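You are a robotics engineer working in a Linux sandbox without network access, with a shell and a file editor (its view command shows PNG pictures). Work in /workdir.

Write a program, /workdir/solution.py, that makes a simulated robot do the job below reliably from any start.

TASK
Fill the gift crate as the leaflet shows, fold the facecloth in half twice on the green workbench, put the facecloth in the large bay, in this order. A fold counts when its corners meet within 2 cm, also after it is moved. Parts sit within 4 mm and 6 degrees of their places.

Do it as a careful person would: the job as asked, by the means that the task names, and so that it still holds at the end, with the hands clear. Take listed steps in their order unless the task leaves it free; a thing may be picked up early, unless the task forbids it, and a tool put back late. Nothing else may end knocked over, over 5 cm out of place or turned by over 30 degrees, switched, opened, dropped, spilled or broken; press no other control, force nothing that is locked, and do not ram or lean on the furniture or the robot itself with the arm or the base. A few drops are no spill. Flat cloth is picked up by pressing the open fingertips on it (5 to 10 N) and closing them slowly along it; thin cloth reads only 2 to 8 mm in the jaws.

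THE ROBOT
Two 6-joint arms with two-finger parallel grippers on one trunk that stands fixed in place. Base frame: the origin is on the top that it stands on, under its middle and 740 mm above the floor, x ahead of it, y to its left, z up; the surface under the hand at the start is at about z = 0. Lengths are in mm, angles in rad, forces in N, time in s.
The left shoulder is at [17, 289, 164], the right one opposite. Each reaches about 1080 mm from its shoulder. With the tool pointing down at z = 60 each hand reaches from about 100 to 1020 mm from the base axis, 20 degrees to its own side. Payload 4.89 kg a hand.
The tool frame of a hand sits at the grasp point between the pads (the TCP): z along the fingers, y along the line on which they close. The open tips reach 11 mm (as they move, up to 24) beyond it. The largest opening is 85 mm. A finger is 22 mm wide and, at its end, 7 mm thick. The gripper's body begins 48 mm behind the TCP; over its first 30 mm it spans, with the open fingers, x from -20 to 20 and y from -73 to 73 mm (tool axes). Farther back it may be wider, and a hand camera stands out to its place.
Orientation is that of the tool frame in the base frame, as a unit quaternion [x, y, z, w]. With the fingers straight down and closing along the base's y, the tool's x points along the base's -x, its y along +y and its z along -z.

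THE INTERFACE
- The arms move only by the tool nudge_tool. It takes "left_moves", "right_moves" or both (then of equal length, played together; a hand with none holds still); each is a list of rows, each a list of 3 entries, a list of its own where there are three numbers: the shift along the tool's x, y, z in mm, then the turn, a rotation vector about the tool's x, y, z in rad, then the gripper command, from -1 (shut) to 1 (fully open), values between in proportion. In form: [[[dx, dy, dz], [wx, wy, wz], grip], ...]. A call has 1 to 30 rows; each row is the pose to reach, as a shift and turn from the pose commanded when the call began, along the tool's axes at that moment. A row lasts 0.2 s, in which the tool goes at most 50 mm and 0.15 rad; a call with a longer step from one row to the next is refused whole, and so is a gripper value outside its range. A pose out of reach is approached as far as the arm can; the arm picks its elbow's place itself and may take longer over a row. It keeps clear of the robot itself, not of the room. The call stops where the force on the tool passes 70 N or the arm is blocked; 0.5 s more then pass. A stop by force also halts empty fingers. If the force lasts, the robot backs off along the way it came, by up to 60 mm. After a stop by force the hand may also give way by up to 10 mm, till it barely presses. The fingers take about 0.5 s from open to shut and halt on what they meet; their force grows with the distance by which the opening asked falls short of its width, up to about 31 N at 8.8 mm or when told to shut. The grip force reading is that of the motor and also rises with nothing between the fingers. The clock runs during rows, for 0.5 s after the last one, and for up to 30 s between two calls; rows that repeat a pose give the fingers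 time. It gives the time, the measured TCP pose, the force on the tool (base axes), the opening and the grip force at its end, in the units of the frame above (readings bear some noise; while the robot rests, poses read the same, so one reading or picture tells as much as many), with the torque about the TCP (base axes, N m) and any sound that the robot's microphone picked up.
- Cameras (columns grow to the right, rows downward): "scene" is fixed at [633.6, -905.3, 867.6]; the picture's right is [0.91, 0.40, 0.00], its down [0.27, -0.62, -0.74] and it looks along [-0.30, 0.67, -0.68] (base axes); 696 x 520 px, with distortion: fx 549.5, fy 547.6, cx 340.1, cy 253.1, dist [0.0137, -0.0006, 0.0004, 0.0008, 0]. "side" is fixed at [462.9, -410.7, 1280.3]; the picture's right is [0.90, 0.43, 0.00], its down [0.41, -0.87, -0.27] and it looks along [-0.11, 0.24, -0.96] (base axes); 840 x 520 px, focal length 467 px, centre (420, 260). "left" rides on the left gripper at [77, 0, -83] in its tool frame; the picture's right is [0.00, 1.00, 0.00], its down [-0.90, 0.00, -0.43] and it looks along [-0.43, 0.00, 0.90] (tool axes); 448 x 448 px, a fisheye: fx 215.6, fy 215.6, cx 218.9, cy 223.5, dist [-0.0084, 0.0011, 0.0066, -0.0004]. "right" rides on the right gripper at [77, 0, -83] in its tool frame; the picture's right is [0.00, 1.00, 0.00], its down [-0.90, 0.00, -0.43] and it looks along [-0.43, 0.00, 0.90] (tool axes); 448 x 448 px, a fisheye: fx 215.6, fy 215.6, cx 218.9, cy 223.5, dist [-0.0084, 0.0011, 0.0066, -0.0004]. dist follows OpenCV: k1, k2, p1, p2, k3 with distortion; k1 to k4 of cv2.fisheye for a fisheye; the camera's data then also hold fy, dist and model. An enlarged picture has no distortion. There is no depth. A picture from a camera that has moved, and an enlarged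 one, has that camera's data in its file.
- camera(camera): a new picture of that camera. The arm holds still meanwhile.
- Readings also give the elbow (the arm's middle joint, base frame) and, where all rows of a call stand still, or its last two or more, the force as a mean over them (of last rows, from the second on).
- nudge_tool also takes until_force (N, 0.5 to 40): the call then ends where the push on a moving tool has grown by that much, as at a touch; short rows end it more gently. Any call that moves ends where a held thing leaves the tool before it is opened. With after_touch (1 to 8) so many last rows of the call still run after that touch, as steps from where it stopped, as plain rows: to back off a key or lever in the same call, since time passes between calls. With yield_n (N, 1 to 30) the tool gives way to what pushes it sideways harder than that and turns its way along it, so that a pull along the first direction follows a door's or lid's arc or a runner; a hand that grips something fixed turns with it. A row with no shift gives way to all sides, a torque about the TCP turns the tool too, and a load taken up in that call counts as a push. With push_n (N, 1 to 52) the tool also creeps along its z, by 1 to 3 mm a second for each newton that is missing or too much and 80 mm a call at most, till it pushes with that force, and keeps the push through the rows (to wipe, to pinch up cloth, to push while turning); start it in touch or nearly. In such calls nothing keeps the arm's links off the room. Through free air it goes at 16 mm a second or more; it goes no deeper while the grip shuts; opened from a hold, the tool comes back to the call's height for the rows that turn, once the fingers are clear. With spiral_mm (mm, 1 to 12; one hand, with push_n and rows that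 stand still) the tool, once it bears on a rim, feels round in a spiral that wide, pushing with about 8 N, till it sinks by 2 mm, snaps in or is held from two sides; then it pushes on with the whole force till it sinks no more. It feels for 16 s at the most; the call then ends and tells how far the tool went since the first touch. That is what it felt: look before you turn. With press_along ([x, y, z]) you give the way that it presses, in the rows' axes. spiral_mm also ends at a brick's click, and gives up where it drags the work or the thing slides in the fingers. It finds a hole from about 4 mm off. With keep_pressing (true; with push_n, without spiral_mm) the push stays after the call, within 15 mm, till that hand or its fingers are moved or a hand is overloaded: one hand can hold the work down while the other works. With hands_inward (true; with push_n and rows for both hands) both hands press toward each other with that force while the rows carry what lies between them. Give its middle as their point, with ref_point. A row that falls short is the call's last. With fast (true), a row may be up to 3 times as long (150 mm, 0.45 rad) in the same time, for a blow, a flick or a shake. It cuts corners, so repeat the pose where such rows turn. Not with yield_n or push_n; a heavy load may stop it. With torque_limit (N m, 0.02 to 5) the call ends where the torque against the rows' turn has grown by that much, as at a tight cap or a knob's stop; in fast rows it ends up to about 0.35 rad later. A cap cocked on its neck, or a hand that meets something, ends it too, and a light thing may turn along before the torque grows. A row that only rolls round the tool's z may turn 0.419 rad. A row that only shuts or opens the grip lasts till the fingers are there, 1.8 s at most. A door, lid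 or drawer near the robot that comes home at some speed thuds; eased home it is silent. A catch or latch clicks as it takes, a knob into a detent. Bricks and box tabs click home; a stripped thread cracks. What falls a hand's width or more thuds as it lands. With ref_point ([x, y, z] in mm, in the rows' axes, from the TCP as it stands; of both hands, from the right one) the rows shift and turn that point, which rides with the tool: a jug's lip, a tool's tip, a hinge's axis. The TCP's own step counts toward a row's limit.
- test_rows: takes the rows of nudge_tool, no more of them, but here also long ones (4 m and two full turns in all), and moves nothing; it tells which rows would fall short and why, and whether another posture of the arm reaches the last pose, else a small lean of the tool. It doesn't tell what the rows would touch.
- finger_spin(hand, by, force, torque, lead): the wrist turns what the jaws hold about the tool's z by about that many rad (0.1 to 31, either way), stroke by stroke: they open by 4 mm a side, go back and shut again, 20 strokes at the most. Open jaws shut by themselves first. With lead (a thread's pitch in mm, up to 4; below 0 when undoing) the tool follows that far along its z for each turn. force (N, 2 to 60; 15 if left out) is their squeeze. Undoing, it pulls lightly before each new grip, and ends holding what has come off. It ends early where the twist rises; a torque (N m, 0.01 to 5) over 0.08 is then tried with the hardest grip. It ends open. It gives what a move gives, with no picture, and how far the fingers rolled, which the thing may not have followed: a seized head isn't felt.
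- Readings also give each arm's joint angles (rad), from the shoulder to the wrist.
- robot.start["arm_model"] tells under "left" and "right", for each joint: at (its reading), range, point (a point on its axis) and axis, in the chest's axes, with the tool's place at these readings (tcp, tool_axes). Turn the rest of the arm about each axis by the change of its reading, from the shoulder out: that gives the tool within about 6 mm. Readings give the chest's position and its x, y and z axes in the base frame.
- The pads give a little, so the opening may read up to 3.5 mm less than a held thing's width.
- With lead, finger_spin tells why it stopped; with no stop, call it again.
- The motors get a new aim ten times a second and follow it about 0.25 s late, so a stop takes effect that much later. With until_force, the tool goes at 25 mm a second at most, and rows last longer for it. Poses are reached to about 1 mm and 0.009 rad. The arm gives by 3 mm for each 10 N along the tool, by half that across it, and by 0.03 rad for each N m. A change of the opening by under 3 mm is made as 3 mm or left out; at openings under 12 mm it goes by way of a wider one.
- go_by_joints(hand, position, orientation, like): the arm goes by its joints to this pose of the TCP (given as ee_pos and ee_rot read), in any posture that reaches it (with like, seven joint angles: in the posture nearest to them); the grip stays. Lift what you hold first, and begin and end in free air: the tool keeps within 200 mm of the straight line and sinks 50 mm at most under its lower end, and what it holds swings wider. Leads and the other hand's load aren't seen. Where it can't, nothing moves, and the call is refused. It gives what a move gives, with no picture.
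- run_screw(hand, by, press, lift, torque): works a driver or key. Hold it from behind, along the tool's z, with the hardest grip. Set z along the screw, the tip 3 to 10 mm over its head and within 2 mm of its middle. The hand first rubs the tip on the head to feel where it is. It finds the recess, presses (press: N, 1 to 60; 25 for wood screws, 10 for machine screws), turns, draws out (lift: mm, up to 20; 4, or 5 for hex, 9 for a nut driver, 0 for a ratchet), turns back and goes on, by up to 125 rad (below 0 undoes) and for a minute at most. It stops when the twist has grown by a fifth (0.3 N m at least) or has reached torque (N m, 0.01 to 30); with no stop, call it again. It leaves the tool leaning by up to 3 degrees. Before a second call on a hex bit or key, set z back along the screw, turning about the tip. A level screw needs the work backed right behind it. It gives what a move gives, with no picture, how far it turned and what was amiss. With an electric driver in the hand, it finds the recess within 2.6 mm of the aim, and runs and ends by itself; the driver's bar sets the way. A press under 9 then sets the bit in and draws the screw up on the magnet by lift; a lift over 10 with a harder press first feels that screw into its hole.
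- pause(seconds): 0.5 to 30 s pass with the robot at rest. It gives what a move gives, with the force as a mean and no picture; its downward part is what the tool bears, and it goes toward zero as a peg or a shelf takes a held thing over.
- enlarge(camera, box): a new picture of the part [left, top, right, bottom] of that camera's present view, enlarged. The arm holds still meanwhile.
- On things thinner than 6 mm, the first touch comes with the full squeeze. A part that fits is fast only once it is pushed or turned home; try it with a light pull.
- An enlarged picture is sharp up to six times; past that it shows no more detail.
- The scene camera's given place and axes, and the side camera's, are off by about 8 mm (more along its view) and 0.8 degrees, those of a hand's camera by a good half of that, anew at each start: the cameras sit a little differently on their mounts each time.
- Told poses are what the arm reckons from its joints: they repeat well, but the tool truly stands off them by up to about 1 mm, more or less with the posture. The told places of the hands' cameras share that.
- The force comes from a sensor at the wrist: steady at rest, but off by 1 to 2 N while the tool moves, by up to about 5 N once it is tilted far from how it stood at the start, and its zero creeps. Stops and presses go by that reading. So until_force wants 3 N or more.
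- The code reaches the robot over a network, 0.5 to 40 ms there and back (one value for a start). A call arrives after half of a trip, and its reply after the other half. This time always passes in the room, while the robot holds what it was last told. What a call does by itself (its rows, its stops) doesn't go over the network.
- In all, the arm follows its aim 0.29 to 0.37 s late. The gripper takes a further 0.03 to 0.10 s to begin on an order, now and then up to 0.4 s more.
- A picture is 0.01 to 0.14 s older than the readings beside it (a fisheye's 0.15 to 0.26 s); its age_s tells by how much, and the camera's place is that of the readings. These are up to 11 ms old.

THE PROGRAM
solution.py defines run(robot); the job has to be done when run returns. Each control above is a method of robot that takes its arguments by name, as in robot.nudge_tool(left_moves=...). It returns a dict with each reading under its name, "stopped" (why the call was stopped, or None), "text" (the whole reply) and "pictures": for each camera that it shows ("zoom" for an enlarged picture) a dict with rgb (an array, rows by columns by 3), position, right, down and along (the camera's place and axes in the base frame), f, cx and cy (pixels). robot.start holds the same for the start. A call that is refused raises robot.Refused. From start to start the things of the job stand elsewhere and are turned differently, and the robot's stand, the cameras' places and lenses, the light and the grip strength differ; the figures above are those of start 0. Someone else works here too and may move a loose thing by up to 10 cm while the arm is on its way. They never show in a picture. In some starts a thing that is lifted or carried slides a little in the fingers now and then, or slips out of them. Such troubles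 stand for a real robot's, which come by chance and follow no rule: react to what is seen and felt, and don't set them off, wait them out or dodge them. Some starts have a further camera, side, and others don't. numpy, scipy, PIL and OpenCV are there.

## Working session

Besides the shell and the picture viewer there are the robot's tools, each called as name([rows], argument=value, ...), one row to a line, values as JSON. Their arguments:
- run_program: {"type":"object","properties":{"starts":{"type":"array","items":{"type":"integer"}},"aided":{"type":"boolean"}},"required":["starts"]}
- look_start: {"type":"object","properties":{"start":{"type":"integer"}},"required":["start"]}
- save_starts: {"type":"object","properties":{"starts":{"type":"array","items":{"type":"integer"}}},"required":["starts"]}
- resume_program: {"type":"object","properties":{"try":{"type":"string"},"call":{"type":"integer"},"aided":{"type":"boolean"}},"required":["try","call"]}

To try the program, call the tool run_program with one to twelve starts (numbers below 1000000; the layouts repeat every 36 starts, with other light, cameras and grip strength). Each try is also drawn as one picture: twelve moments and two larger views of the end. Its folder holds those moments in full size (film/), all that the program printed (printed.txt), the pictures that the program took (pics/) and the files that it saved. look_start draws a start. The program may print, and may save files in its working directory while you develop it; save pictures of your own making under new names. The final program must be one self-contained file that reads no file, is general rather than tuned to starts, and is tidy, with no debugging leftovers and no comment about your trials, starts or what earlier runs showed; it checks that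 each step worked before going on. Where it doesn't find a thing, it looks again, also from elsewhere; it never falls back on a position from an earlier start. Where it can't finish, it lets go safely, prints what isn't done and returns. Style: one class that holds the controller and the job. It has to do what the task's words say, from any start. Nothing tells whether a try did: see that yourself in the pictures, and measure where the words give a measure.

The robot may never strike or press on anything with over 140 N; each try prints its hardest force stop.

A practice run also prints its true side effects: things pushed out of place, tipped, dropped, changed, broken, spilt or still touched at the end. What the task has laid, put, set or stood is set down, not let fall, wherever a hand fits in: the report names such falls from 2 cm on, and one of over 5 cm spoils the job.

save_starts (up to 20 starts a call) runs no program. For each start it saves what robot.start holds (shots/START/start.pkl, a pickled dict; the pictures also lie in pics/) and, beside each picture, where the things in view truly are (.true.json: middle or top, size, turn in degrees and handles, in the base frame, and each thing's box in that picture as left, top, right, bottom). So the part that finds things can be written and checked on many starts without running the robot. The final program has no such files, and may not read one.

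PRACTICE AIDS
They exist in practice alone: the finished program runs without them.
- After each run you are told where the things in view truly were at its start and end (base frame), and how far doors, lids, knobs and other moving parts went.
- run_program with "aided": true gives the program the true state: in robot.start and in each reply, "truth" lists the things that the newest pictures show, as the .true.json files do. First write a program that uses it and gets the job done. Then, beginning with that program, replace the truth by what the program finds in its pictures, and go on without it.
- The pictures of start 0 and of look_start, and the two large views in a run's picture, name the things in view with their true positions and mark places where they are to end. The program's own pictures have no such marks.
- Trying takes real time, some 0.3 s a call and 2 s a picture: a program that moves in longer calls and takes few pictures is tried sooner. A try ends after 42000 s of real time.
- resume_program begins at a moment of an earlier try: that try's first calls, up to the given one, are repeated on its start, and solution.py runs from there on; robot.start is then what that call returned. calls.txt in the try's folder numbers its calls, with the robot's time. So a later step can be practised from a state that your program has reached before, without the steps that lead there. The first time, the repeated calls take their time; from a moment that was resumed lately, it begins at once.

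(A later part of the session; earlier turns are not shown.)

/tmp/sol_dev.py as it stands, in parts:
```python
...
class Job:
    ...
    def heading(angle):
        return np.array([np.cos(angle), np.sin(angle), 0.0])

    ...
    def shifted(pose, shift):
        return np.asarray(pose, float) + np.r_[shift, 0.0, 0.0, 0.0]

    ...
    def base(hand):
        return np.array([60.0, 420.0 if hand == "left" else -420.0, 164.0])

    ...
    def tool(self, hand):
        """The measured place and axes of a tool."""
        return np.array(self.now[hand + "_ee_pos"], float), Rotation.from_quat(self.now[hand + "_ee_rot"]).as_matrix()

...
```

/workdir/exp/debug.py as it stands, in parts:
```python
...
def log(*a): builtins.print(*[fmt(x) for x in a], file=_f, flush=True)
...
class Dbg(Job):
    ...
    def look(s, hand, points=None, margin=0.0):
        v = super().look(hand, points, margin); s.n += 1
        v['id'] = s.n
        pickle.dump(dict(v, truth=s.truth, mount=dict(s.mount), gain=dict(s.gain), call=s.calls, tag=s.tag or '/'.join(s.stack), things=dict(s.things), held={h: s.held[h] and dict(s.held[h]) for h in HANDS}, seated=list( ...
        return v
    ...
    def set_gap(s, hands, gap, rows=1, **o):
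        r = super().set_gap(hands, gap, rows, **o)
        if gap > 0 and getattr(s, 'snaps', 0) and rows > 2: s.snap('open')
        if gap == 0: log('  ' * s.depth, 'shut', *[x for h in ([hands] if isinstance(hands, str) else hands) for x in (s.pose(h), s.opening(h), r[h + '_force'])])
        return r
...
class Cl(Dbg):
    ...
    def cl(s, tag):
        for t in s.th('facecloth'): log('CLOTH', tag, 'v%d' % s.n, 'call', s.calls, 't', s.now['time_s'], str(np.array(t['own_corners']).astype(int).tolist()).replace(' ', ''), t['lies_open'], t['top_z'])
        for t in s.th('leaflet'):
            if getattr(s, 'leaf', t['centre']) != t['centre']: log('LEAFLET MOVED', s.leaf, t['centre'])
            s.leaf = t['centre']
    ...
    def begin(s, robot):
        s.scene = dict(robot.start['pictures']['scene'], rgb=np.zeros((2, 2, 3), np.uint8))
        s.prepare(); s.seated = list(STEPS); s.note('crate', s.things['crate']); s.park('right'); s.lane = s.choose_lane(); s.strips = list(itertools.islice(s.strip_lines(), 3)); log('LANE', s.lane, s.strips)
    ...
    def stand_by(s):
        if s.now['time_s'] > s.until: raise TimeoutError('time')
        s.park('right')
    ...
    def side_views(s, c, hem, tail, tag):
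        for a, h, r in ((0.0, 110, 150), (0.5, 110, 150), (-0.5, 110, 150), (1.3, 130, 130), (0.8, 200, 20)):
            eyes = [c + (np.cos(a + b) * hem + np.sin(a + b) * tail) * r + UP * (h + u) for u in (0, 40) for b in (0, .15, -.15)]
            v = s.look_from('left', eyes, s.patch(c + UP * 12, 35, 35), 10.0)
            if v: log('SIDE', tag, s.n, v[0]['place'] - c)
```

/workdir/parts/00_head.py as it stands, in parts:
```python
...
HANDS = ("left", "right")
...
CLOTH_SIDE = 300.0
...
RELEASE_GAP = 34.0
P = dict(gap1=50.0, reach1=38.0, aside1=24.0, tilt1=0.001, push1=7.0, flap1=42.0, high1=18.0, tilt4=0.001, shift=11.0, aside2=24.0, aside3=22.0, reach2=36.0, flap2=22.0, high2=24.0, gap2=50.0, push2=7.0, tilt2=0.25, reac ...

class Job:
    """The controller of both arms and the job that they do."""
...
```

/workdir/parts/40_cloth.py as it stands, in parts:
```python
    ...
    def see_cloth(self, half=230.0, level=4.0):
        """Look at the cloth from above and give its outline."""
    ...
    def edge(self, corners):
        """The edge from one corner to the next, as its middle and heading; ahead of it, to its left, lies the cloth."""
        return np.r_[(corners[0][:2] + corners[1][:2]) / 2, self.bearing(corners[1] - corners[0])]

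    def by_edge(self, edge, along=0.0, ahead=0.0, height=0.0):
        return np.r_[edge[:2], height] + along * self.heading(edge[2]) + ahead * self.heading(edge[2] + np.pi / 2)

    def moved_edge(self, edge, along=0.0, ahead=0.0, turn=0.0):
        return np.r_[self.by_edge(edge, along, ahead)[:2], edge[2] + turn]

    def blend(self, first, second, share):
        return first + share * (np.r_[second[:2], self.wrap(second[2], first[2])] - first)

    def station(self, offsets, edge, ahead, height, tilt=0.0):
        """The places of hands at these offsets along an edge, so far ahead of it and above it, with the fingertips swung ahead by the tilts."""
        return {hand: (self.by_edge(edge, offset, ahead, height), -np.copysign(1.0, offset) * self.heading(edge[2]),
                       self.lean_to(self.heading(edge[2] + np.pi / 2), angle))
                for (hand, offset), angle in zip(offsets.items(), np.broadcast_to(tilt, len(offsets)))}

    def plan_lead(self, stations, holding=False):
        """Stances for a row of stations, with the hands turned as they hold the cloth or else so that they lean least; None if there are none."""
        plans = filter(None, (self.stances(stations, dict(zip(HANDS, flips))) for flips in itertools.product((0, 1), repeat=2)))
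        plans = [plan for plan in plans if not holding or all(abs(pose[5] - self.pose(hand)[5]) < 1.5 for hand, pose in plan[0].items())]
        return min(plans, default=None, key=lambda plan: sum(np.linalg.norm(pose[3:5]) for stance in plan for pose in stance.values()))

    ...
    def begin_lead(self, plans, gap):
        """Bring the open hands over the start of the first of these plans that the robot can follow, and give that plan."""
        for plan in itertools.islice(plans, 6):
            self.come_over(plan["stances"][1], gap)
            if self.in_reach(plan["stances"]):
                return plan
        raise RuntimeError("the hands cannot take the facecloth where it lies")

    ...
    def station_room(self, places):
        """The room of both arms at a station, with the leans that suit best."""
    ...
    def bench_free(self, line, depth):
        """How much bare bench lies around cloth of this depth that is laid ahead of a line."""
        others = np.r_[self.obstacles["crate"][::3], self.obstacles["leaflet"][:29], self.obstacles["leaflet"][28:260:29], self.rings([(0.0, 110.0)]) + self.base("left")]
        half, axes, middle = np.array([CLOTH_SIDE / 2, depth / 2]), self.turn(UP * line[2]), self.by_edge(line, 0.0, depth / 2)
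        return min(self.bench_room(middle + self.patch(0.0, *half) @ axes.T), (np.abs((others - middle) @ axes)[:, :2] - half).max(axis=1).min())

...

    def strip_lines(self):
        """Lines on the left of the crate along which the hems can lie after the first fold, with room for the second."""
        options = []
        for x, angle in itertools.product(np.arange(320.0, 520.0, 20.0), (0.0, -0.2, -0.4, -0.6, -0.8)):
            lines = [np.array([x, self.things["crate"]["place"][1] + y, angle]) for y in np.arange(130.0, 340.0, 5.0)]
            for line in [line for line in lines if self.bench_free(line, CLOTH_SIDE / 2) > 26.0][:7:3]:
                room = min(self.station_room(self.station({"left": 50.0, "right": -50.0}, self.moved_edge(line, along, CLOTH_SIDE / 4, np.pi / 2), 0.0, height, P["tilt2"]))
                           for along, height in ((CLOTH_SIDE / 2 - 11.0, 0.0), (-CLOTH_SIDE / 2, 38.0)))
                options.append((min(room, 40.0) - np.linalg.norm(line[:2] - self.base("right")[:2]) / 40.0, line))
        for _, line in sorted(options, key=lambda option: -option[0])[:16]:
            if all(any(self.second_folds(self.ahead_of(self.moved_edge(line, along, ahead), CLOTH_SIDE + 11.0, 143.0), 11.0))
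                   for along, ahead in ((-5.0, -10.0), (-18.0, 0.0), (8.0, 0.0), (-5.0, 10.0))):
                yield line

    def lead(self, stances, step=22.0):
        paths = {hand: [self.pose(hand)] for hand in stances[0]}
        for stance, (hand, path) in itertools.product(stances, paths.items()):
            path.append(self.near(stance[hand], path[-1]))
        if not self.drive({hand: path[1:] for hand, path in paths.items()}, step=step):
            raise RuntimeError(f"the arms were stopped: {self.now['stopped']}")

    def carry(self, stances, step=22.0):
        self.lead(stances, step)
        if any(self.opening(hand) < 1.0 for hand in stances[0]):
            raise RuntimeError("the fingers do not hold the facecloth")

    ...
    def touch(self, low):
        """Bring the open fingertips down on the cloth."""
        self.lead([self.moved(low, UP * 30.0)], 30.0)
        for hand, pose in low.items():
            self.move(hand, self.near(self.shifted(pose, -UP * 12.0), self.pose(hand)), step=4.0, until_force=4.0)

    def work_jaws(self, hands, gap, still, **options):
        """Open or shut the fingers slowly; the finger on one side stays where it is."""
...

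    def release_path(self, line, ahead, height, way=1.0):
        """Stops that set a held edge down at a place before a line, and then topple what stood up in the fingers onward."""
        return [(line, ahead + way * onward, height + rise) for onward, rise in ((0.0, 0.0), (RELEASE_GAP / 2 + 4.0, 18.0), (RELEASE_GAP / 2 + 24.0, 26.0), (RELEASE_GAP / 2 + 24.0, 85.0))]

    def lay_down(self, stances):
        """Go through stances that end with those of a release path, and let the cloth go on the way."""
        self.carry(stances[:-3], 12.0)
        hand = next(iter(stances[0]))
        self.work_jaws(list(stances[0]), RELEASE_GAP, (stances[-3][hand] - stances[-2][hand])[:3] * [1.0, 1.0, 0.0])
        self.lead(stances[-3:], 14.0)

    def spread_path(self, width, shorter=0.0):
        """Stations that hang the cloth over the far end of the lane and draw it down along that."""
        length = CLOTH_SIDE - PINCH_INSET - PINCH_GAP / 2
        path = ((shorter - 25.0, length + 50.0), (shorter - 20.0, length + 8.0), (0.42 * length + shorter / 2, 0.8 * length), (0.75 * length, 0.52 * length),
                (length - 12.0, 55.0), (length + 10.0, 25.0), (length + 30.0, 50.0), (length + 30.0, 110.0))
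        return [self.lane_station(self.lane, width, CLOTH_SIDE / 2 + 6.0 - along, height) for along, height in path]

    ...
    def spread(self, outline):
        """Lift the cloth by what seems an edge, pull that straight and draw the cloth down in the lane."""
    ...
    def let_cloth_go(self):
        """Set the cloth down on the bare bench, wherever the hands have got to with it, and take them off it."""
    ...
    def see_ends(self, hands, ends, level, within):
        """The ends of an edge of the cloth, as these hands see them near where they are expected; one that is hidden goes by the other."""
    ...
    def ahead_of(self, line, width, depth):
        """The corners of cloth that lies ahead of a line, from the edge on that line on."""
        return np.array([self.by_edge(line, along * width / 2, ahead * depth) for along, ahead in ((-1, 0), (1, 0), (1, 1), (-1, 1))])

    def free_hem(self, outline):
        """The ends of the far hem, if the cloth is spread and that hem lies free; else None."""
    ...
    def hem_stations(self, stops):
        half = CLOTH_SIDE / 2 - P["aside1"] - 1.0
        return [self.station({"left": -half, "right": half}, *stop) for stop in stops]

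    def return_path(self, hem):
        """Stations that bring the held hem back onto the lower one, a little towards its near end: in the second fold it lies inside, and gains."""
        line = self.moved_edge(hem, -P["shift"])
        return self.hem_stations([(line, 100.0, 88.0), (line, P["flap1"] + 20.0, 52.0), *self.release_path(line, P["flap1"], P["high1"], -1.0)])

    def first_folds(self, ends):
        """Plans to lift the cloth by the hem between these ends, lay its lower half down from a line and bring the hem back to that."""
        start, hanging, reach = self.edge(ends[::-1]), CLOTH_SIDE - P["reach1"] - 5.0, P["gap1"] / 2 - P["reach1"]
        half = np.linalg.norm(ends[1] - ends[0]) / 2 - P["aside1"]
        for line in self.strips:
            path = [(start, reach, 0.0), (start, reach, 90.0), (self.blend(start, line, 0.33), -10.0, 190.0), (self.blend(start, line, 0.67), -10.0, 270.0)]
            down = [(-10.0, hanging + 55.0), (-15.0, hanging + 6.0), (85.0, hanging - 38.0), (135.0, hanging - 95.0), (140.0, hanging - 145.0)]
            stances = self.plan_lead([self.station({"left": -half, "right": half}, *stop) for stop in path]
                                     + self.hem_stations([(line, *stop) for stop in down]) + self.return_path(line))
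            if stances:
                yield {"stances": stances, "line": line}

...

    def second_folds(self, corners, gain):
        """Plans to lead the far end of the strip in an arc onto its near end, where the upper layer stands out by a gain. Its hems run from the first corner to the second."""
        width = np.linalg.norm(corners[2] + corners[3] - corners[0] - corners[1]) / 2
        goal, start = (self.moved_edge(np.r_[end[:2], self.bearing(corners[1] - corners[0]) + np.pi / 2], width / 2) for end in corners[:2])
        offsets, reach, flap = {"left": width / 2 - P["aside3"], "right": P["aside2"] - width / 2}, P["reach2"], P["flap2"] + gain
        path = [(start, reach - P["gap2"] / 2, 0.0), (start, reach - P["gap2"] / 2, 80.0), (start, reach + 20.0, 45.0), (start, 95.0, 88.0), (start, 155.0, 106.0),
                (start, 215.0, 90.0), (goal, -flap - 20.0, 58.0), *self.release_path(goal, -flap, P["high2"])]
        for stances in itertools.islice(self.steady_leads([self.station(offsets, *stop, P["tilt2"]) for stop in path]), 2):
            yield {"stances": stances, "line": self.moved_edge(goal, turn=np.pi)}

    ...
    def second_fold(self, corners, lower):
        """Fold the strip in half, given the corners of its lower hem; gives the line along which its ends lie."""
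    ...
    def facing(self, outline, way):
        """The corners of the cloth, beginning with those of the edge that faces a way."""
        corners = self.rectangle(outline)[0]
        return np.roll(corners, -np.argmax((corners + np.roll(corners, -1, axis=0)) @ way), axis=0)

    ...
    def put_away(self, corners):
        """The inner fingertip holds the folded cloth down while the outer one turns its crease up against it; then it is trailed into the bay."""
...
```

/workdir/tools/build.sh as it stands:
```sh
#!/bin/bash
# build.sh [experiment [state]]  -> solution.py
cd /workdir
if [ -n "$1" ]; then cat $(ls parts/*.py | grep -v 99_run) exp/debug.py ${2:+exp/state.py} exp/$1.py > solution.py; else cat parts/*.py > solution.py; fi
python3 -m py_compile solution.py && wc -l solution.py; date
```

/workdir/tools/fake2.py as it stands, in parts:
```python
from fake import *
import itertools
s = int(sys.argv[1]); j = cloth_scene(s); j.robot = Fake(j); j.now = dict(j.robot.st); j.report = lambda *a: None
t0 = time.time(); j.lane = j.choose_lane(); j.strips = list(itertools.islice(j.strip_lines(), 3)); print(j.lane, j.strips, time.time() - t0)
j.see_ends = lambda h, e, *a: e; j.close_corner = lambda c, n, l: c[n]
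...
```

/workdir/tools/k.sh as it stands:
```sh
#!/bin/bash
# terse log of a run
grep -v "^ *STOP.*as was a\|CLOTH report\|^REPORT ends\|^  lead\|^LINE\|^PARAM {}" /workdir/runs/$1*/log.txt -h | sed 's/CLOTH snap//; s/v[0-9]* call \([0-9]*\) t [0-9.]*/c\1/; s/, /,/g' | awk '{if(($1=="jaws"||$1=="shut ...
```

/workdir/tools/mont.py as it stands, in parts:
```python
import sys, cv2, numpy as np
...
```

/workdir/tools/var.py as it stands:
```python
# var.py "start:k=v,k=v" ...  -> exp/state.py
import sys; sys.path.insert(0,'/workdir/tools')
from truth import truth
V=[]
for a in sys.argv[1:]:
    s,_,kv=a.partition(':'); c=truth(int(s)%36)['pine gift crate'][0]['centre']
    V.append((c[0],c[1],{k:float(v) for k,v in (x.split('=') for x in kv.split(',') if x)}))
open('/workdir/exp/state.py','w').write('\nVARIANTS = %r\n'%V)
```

resume_program(try="040_start17", call=75, aided=true)

```text
start 17: the program ran to its end; ended at 221 s after 18 calls; force stops 0; side effects: face cloth is still touched; picture: runs/050_start17/film.png
truly, at the start (base frame, mm): pine gift crate middle [562.0, -142.0, 20.0], turned 87.0 degrees; long divider middle [476.0, -608.0, 18.0], turned 162.0 degrees; short divider middle [649.0, -390.0, 26.0], turned 90.0 degrees; short divider middle [583.0, -390.0, 26.0], turned 90.0 degrees; short divider middle [517.0, -390.0, 26.0], turned 90.0 degrees; short divider middle [451.0, -390.0, 26.0], turned 90.0 degrees; pink serum bottle middle [319.0, -455.0, 42.0], turned 150.0 degrees; teal toner flask middle [669.0, -625.0, 48.0], turned -161.0 degrees; orange sun lotion bottle middle [658.0, -450.0, 51.0], turned -174.0 degrees; purple night cream jar middle [500.0, -460.0, 36.0], turned 180.0 degrees; blue cleanser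 bottle middle [600.0, -460.0, 47.0], turned 180.0 degrees; facecloth middle [530.0, 206.0, 24.0], its own corners [[522.0, 131.0, 3.0], [588.0, 218.0, 3.0], [510.0, 361.0, 3.0], [496.0, 124.0, 3.0]], 30% lying open; green workbench top [350.0, -70.0, 0.0], turned 90.0 degrees; large bay top [589.0, -143.0, 5.0], turned 87.0 degrees; board of gift parts middle [550.0, -430.0, 8.0], turned 90.0 degrees; gift set leaflet middle [268.0, -194.0, 133.0], turned 93.0 degrees
truly, at the end (base frame, mm): pine gift crate middle [562.0, -142.0, 20.0], turned 87.0 degrees; long divider middle [476.0, -608.0, 18.0], turned 162.0 degrees; short divider middle [649.0, -390.0, 26.0], turned 90.0 degrees; short divider middle [583.0, -390.0, 26.0], turned 90.0 degrees; short divider middle [517.0, -390.0, 26.0], turned 90.0 degrees; short divider middle [451.0, -390.0, 26.0], turned 90.0 degrees; pink serum bottle middle [319.0, -455.0, 42.0], turned 150.0 degrees; teal toner flask middle [669.0, -625.0, 48.0], turned -161.0 degrees; orange sun lotion bottle middle [658.0, -450.0, 51.0], turned -174.0 degrees; purple night cream jar middle [500.0, -460.0, 36.0], turned 180.0 degrees; blue cleanser bottle middle [600.0, -460.0, 47.0], turned 180.0 degrees; facecloth middle [448.0, 135.0, 29.0], its own corners [[585.0, 160.0, 71.0], [305.0, 154.0, 85.0], [299.0, 46.0, 3.0], [596.0, 41.0, 3.0]], 52% lying open; green workbench top [350.0, -70.0, 0.0], turned 90.0 degrees; large bay top [589.0, -143.0, 5.0], turned 87.0 degrees; gift set leaflet middle [268.0, -194.0, 133.0], turned 93.0 degrees
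```

```bash
cd /workdir; tools/k.sh 050 170; python3 tools/sum.py 050; rm -f view/a.png; python3 tools/mont.py view/a.png 5 0.55 $(ls runs/050_start17/hand*.jpg | head -15)
```

```text
PARAM {'cam': 1.0}
CLOTH see c77 [[562,45,4],[673,315,6],[408,433,3],[293,158,3]] 1.0 14.0
RECT [[411.0,434.0],[295.0,160.0],[561.0,46.0],[674.0,316.0]] [297.49,289.69,292.21,288.85] 0.98 0.97
STAGE fold1
LEAN 0.0 0.0
    jaws 5.9 [535.2,82.6,27.9,0.0,-0.0,1.18] [2.3,-0.6,7.0] 7.4
 jaws c86 [[530,63,7],[635,323,2],[408,433,3],[294,157,3]] 0.89 24.0
Traceback (most recent call last):
  File "solution.py",line 2169,in run
    s.strips = list(itertools.islice(s.strip_lines(),3)); s.first_fold(s.free_hem(o))
                                                           ~~~~~~~~~~~~^^^^^^^^^^^^^^^
  File "solution.py",line 2129,in first_fold
    s.lower = super().first_fold(Q); log('STAGE strip'); s.snaps = False; return s.lower
              ~~~~~~~~~~~~~~~~~~^^^
  File "solution.py",line 1888,in first_fold
    raise RuntimeError("the hands cannot lay the hem down")
RuntimeError: the hands cannot lay the hem down

END 92 221.3
17: cam:1 0.97 !RuntimeError: the hands cannot lay the hem down t221.3
```

View /workdir/view/a.png

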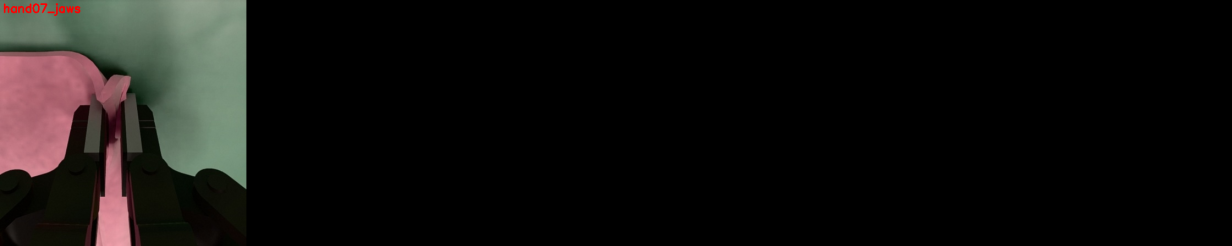

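```bash
cd /workdir; python3 - <<'EOF'
s=open('parts/40_cloth.py').read()
def cut(a,b,new):
    global s
    i=s.index(a); j=s.index(b,i) if b else len(s); s=s[:i]+new+s[j:]
cut('    def strip_lines(self','    def lead(self, stances','''    def strip_fits(self, hem):
        """Whether the hands can finish the first fold and make the second with the lower hem on this line."""
        return any(self.second_folds(self.ahead_of(self.moved_edge(hem, -5.0), CLOTH_SIDE + 11.0, 143.0), 11.0)) and bool(self.plan_lead(self.return_path(hem)))

    def strip_lines(self):
        """Lines on the left of the crate along which the hems can lie after the first fold, the roomiest first."""
        options = []
        for x, angle in itertools.product(np.arange(320.0, 520.0, 20.0), (0.0, -0.2, -0.4, -0.6, -0.8)):
            lines = [np.array([x, self.things["crate"]["place"][1] + y, angle]) for y in np.arange(130.0, 340.0, 5.0)]
            for line in [line for line in lines if self.bench_free(line, CLOTH_SIDE / 2) > 26.0][:7:3]:
                stations = [self.station({"left": 50.0, "right": -50.0}, self.moved_edge(line, along, CLOTH_SIDE / 4, np.pi / 2), 0.0, height, P["tilt2"])
                            for along, height in ((CLOTH_SIDE / 2 - 11.0, 0.0), (-CLOTH_SIDE / 2, 50.0))]
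                room = min(self.station_room(places) for places in stations + self.return_path(line)[-2:-1])
                options.append((min(room, 40.0) - np.linalg.norm(line[:2] - self.base("right")[:2]) / 40.0, line))
        for _, line in sorted(options, key=lambda option: -option[0])[:16]:
            if all(self.strip_fits(self.moved_edge(line, *off)) for off in ((0.0, -8.0), (-10.0, 0.0), (10.0, 0.0), (0.0, 8.0))):
                yield line

''')
cut('    def first_folds(self','    def second_folds(self','''    def landing_path(self, line):
        """Stations that lay the lower half of the hanging cloth down from a line."""
        hanging = CLOTH_SIDE - P["reach1"] - 5.0
        return self.hem_stations([(line, ahead, hanging + rise) for ahead, rise in ((-8.0, 50.0), (-10.0, 6.0), (90.0, -38.0), (140.0, -95.0), (145.0, -145.0))])

    def first_folds(self, ends):
        """Plans to lift the cloth by the hem between these ends, lay its lower half down from a line and bring the hem back to that."""
        start, reach, half = self.edge(ends[::-1]), P["gap1"] / 2 - P["reach1"], np.linalg.norm(ends[1] - ends[0]) / 2 - P["aside1"]
        for line in self.strips:
            path = [(start, reach, 0.0), (start, reach, 90.0), (self.blend(start, line, 0.33), -10.0, 190.0), (self.blend(start, line, 0.67), -10.0, 270.0)]
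            stances = self.plan_lead([self.station({"left": -half, "right": half}, *stop) for stop in path] + self.landing_path(line) + self.return_path(line))
            if stances:
                yield {"stances": stances, "line": line}

    def land(self, line, stances):
        """Lay the lower half of the hanging cloth down until its hem lies straight, near enough to a line; gives that hem's ends."""
        aim = line
        for _ in range(4):
            self.carry(stances, 18.0)
            ends = self.see_ends(HANDS, self.ahead_of(line, CLOTH_SIDE, 0.0)[:2], 4.0, 48.0)
            if np.linalg.norm(ends[1] - ends[0]) > CLOTH_SIDE - 14.0 and self.strip_fits(self.edge(ends)):
                return ends
            aim = aim + np.clip(line - self.edge(ends), -15.0, 15.0) * [1.0, 1.0, 0.0]
            stances = self.plan_lead(self.landing_path(aim)[2::-2] + self.landing_path(aim)[1:], holding=True) or []
            if not stances:
                break
        raise RuntimeError("the lower hem does not come to lie as it should")

    def first_fold(self, ends):
        """Fold the cloth to a strip; gives the ends of its lower hem."""
        plan = self.begin_lead(self.first_folds(ends), P["gap1"])
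        stances = plan["stances"]
        shifts = self.see_ends(HANDS[::-1], ends, 4.0, 16.0) - ends
        self.touch({hand: self.shifted(stances[0][hand], shift) for hand, shift in zip(HANDS[::-1], shifts)})
        self.work_jaws(HANDS, 0.0, self.heading(self.edge(ends)[2] + np.pi / 2), push_n=P["push1"])
        self.carry(stances[1:2])
        self.carry(stances[2:5])
        lower = self.land(plan["line"], stances[5:9])
        stances = self.plan_lead(self.return_path(self.edge(lower)), holding=True)
        if stances is None:
            raise RuntimeError("the hands cannot lay the hem down")
        self.lay_down(stances)
        self.cloth = self.by_edge(self.edge(lower), 0.0, CLOTH_SIDE / 4)
        return lower

''')
open('parts/40_cloth.py','w').write(s)
EOF
tools/build.sh c19 state; cd tools; python3 fake2.py 17
```

```text
2194 solution.py
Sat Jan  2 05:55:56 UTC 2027
[420.   98.   -0.4] [array([420. , 108. ,  -0.4]), array([460. ,  78. ,  -0.2]), array([440. , 108. ,  -0.4])] 35.51903963088989
spread 38.996063232421875
f1 42.99689531326294
f2 44.70500826835632
away 86.39999999999998 46.41093182563782
```

resume_program(try="040_start17", call=75, aided=true)

```text
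start 17: the program ran to its end; ended at 300 s after 56 calls; force stops 0; side effects: none; picture: runs/051_start17/film.png
truly, at the start (base frame, mm): pine gift crate middle [562.0, -142.0, 20.0], turned 87.0 degrees; long divider middle [476.0, -608.0, 18.0], turned 162.0 degrees; short divider middle [649.0, -390.0, 26.0], turned 90.0 degrees; short divider middle [583.0, -390.0, 26.0], turned 90.0 degrees; short divider middle [517.0, -390.0, 26.0], turned 90.0 degrees; short divider middle [451.0, -390.0, 26.0], turned 90.0 degrees; pink serum bottle middle [319.0, -455.0, 42.0], turned 150.0 degrees; teal toner flask middle [669.0, -625.0, 48.0], turned -161.0 degrees; orange sun lotion bottle middle [658.0, -450.0, 51.0], turned -174.0 degrees; purple night cream jar middle [500.0, -460.0, 36.0], turned 180.0 degrees; blue cleanser bottle middle [600.0, -460.0, 47.0], turned 180.0 degrees; facecloth middle [530.0, 206.0, 24.0], its own corners [[522.0, 131.0, 3.0], [588.0, 218.0, 3.0], [510.0, 361.0, 3.0], [496.0, 124.0, 3.0]], 30% lying open; green workbench top [350.0, -70.0, 0.0], turned 90.0 degrees; large bay top [589.0, -143.0, 5.0], turned 87.0 degrees; board of gift parts middle [550.0, -430.0, 8.0], turned 90.0 degrees; gift set leaflet middle [268.0, -194.0, 133.0], turned 93.0 degrees
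truly, at the end (base frame, mm): pine gift crate middle [562.0, -142.0, 20.0], turned 87.0 degrees; long divider middle [476.0, -608.0, 18.0], turned 162.0 degrees; short divider middle [649.0, -390.0, 26.0], turned 90.0 degrees; short divider middle [583.0, -390.0, 26.0], turned 90.0 degrees; short divider middle [517.0, -390.0, 26.0], turned 90.0 degrees; short divider middle [451.0, -390.0, 26.0], turned 90.0 degrees; pink serum bottle middle [319.0, -455.0, 42.0], turned 150.0 degrees; teal toner flask middle [669.0, -625.0, 48.0], turned -161.0 degrees; orange sun lotion bottle middle [658.0, -450.0, 51.0], turned -174.0 degrees; purple night cream jar middle [500.0, -460.0, 36.0], turned 180.0 degrees; blue cleanser bottle middle [600.0, -460.0, 47.0], turned 180.0 degrees; facecloth middle [366.0, 157.0, 14.0], its own corners [[282.0, 164.0, 16.0], [286.0, 102.0, 12.0], [299.0, 106.0, 3.0], [288.0, 107.0, 34.0]], 26% lying open; green workbench top [350.0, -70.0, 0.0], turned 90.0 degrees; large bay top [589.0, -143.0, 5.0], turned 87.0 degrees; gift set leaflet middle [268.0, -194.0, 133.0], turned 93.0 degrees
```

```bash
cd /workdir; tools/k.sh 051 170; grep "REPORT ends" runs/051*/log.txt; python3 tools/sum.py 051; rm -f view/a.png; python3 tools/mont.py view/a.png 5 0.55 $(ls runs/051_start17/hand*.jpg | head -15)
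```

```text
PARAM {'cam': 1.0}
CLOTH see c77 [[562,45,4],[673,315,6],[408,433,3],[293,158,3]] 1.0 14.0
RECT [[411.0,434.0],[295.0,160.0],[561.0,46.0],[674.0,316.0]] [297.49,289.69,292.21,288.85] 0.98 0.97
STAGE fold1
LEAN 0.0 0.0
    jaws 5.9 [535.6,83.4,27.9,-0.01,-0.0,1.17] [2.7,-0.1,7.1] 7.4
 jaws c86 [[531,64,7],[635,323,2],[409,433,3],[294,157,3]] 0.89 26.0
 lead c94 [[582,109,14],[307,160,16],[301,107,3],[584,49,3]] 0.48 38.0
    jaws 33.9 [565.4,78.7,42.2,-0.0,-0.0,2.92] [-0.3,0.0,0.2] 33.9
 jaws c97 [[583,107,15],[298,154,23],[300,105,3],[582,47,3]] 0.48 27.0
STAGE strip
CLOTH see c103 [[583,107,15],[298,154,23],[300,105,3],[582,47,3]] 0.48 27.0
RECT [[301.0,111.0],[581.0,51.0],[614.0,175.0],[321.0,246.0]] [286.08,127.78,302.23,135.78] 0.92 0.46
STAGE fold2
REPORT hem [[300.87,105.41,0.0],[582.02,48.18,0.0]] 286.91 [0.17,9.06] [7.92,1.83]
LEAN 0.39 0.29
    jaws 10.1 [558.3,81.5,33.2,-0.09,0.27,1.39] [2.2,-0.9,5.2] 8.2
 jaws c115 [[558,111,28],[288,101,10],[300,106,3],[559,58,4]] 0.43 35.0
 lead c119 [[342,147,80],[287,102,12],[299,106,3],[353,97,54]] 0.25 80.0
 lead c122 [[321,147,47],[287,103,13],[298,107,3],[335,101,22]] 0.24 47.0
    jaws 33.5 [316.9,129.2,51.8,-0.11,0.28,1.39] [1.4,-3.7,3.7] 34.3
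 jaws c125 [[296,161,35],[288,102,13],[300,106,3],[323,100,29]] 0.24 47.0
STAGE packet
 end c128 [[282,164,16],[286,102,12],[299,106,3],[288,107,34]] 0.26 40.0
CLOTH see c129 [[282,164,16],[286,102,12],[299,106,3],[288,107,34]] 0.26 40.0
END 129 299.9
REPORT ends [[561.39, 46.2, 0.0], [674.39, 315.67, 0.0]] [[-1.62, 0.38, 0.0], [-5.5, -0.25, 0.0]]
REPORT ends [[312.99, 109.01, 0.0], [607.01, 49.41, 0.0]] [[-10.37, 4.12, 0.0], [-15.75, -1.25, 0.0]]
17: cam:1 0.97 
   T-B (-59,10) (-47,11) [286 127 302 135] | packet (-11,6) (0,5) (16,59) MAX 62 [] t299.9
```

View /workdir/view/a.png

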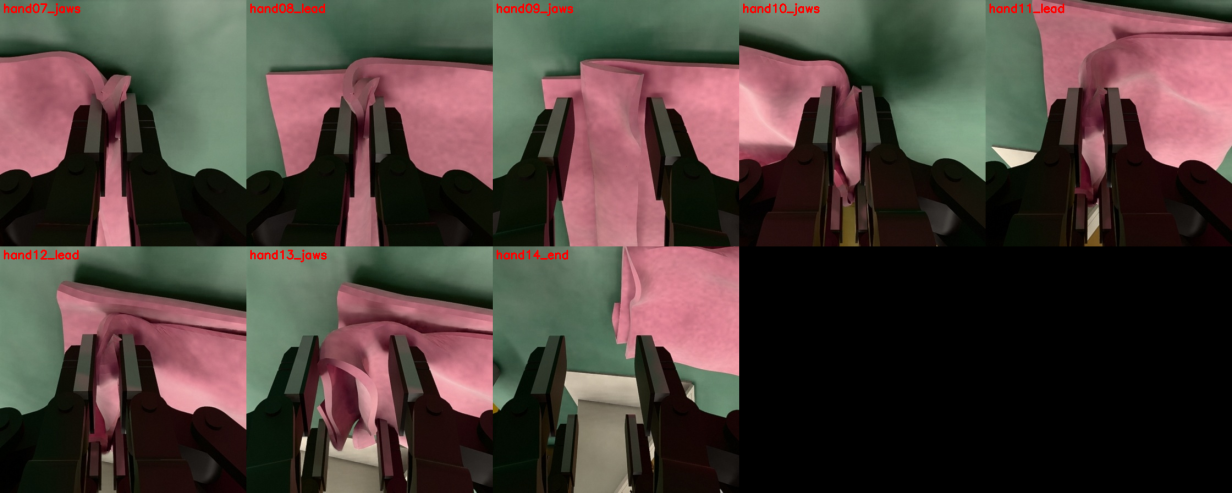

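```bash
cd /workdir
python3 - <<'EOF'
s=open('parts/40_cloth.py').read()
def cut(a,b,new):
    global s
    i=s.index(a); j=s.index(b,i) if b else len(s); s=s[:i]+new+s[j:]
cut('    def release_path(self','    def spread_path(','''    def release_path(self, line, ahead, height, way=1.0):
        """Stops that set a held edge down at a place before a line, and then sweep the flap that was in the fingers onward."""
        return [(line, ahead + way * onward, height + rise) for onward, rise in ((0.0, 0.0), (14.0, 1.0), (26.0, 14.0), (28.0, 85.0))]

    def lay_down(self, stances):
        """Go through stances that end with those of a release path, and let the cloth go on the way."""
        self.carry(stances[:-3], 12.0)
        self.set_gap(list(stances[0]), RELEASE_GAP, rows=3)
        self.lead(stances[-3:], 12.0)

''')
cut('''        stances = self.plan_lead(self.return_path(self.edge(lower)), holding=True)
''','        self.cloth = self.by_edge(self.edge(lower)','''        self.carry(self.return_stances(lower)[:2], 14.0)
        lower = self.see_ends(HANDS, lower, 4.0, 14.0)
        self.lay_down(self.return_stances(lower)[1:])
''')
s=s.replace('''    def landing_path(self''','''    def return_stances(self, ends):
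        stances = self.plan_lead(self.return_path(self.edge(ends)), holding=True)
        if stances is None:
            raise RuntimeError("the hands cannot lay the hem down")
        return stances

    def landing_path(self''').replace('(line, 100.0, 88.0), (line, P["flap1"] + 20.0, 52.0)','(line, 115.0, 88.0), (line, P["flap1"] + 20.0, 50.0)')
open('parts/40_cloth.py','w').write(s)
s=open('parts/00_head.py').read()
s=s.replace("flap1=42.0","flap1=50.0").replace("high1=18.0","high1=14.5").replace("flap2=22.0","flap2=19.0")
open('parts/00_head.py','w').write(s)
EOF
cat > exp/c20.py <<'EOF'

class Ex(Cl):
    def snap(s, tag):
        if s.snaps:
            for h in HANDS[s.half < 150:]:
                p, A = s.tool(h)
                if p[2] > 62 and tag != 'end': return
                v = Job.look(s, h, [p + 10 * A[:, 2], p + 70 * A[:, 2]], 45.0); s.k += 1; cv2.imwrite('hand%02d_%s%s.jpg' % (s.k, h[0], tag), v['rgb'][:, :, ::-1])
            s.cl('snap ' + tag)
def run(robot):
    s = Ex(robot); s.film = 2
    try:
        s.begin(robot); c = s.things['crate']['place']
        V = min(VARIANTS, key=lambda v: np.hypot(v[0] - c[0], v[1] - c[1])); P.update(V[2]); log('PARAM', str(V[2]))
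        for k in range(6):
            s.stand_by(); o = s.see_cloth(); hem = s.free_hem(o)
            try:
                if hem is None: s.spread(o)
                else: s.first_fold(hem); break
            except RuntimeError: s.let_cloth_go()
        else: raise RuntimeError('no strip')
        s.stand_by(); o = s.see_cloth(level=8.0)
        line = s.second_fold(s.facing(o, -s.heading(s.edge(s.lower)[2] + np.pi / 2)), s.lower)
        s.stand_by(); o = s.see_cloth(level=15.0)
        Q = s.facing(o, s.heading(line[2] + np.pi / 2)); s.film = 0
        s.side_views(s.facing(o, -s.heading(line[2] + np.pi / 2))[1], -s.heading(s.edge(s.lower)[2] + np.pi / 2), -s.heading(line[2] + np.pi / 2), 'packet')
        s.put_away(Q); s.see_cloth(level=20.0)
    except Exception: log(traceback.format_exc())
    log('END', s.calls, s.now['time_s'])
EOF
python3 tools/var.py 0: 3: 8: 9:reach1=33,flap1=45 11: 12:reach1=33,flap1=45 17: 19: 22:reach1=33,flap1=45 26: 29:reach1=33,flap1=45 33: && tools/build.sh c20 state; cd tools; python3 fake2.py 12
```

```text
2207 solution.py
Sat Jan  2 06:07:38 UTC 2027
[420.  158.   -0.2] [array([400. , 243. ,  -0.6]), array([420. , 268. ,  -0.8]), array([400. , 253. ,  -0.8])] 28.25551128387451
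spread 29.848973512649536
f1 33.98116946220398
f2 35.71345281600952
away 82.59999999999997 37.60064220428467
```

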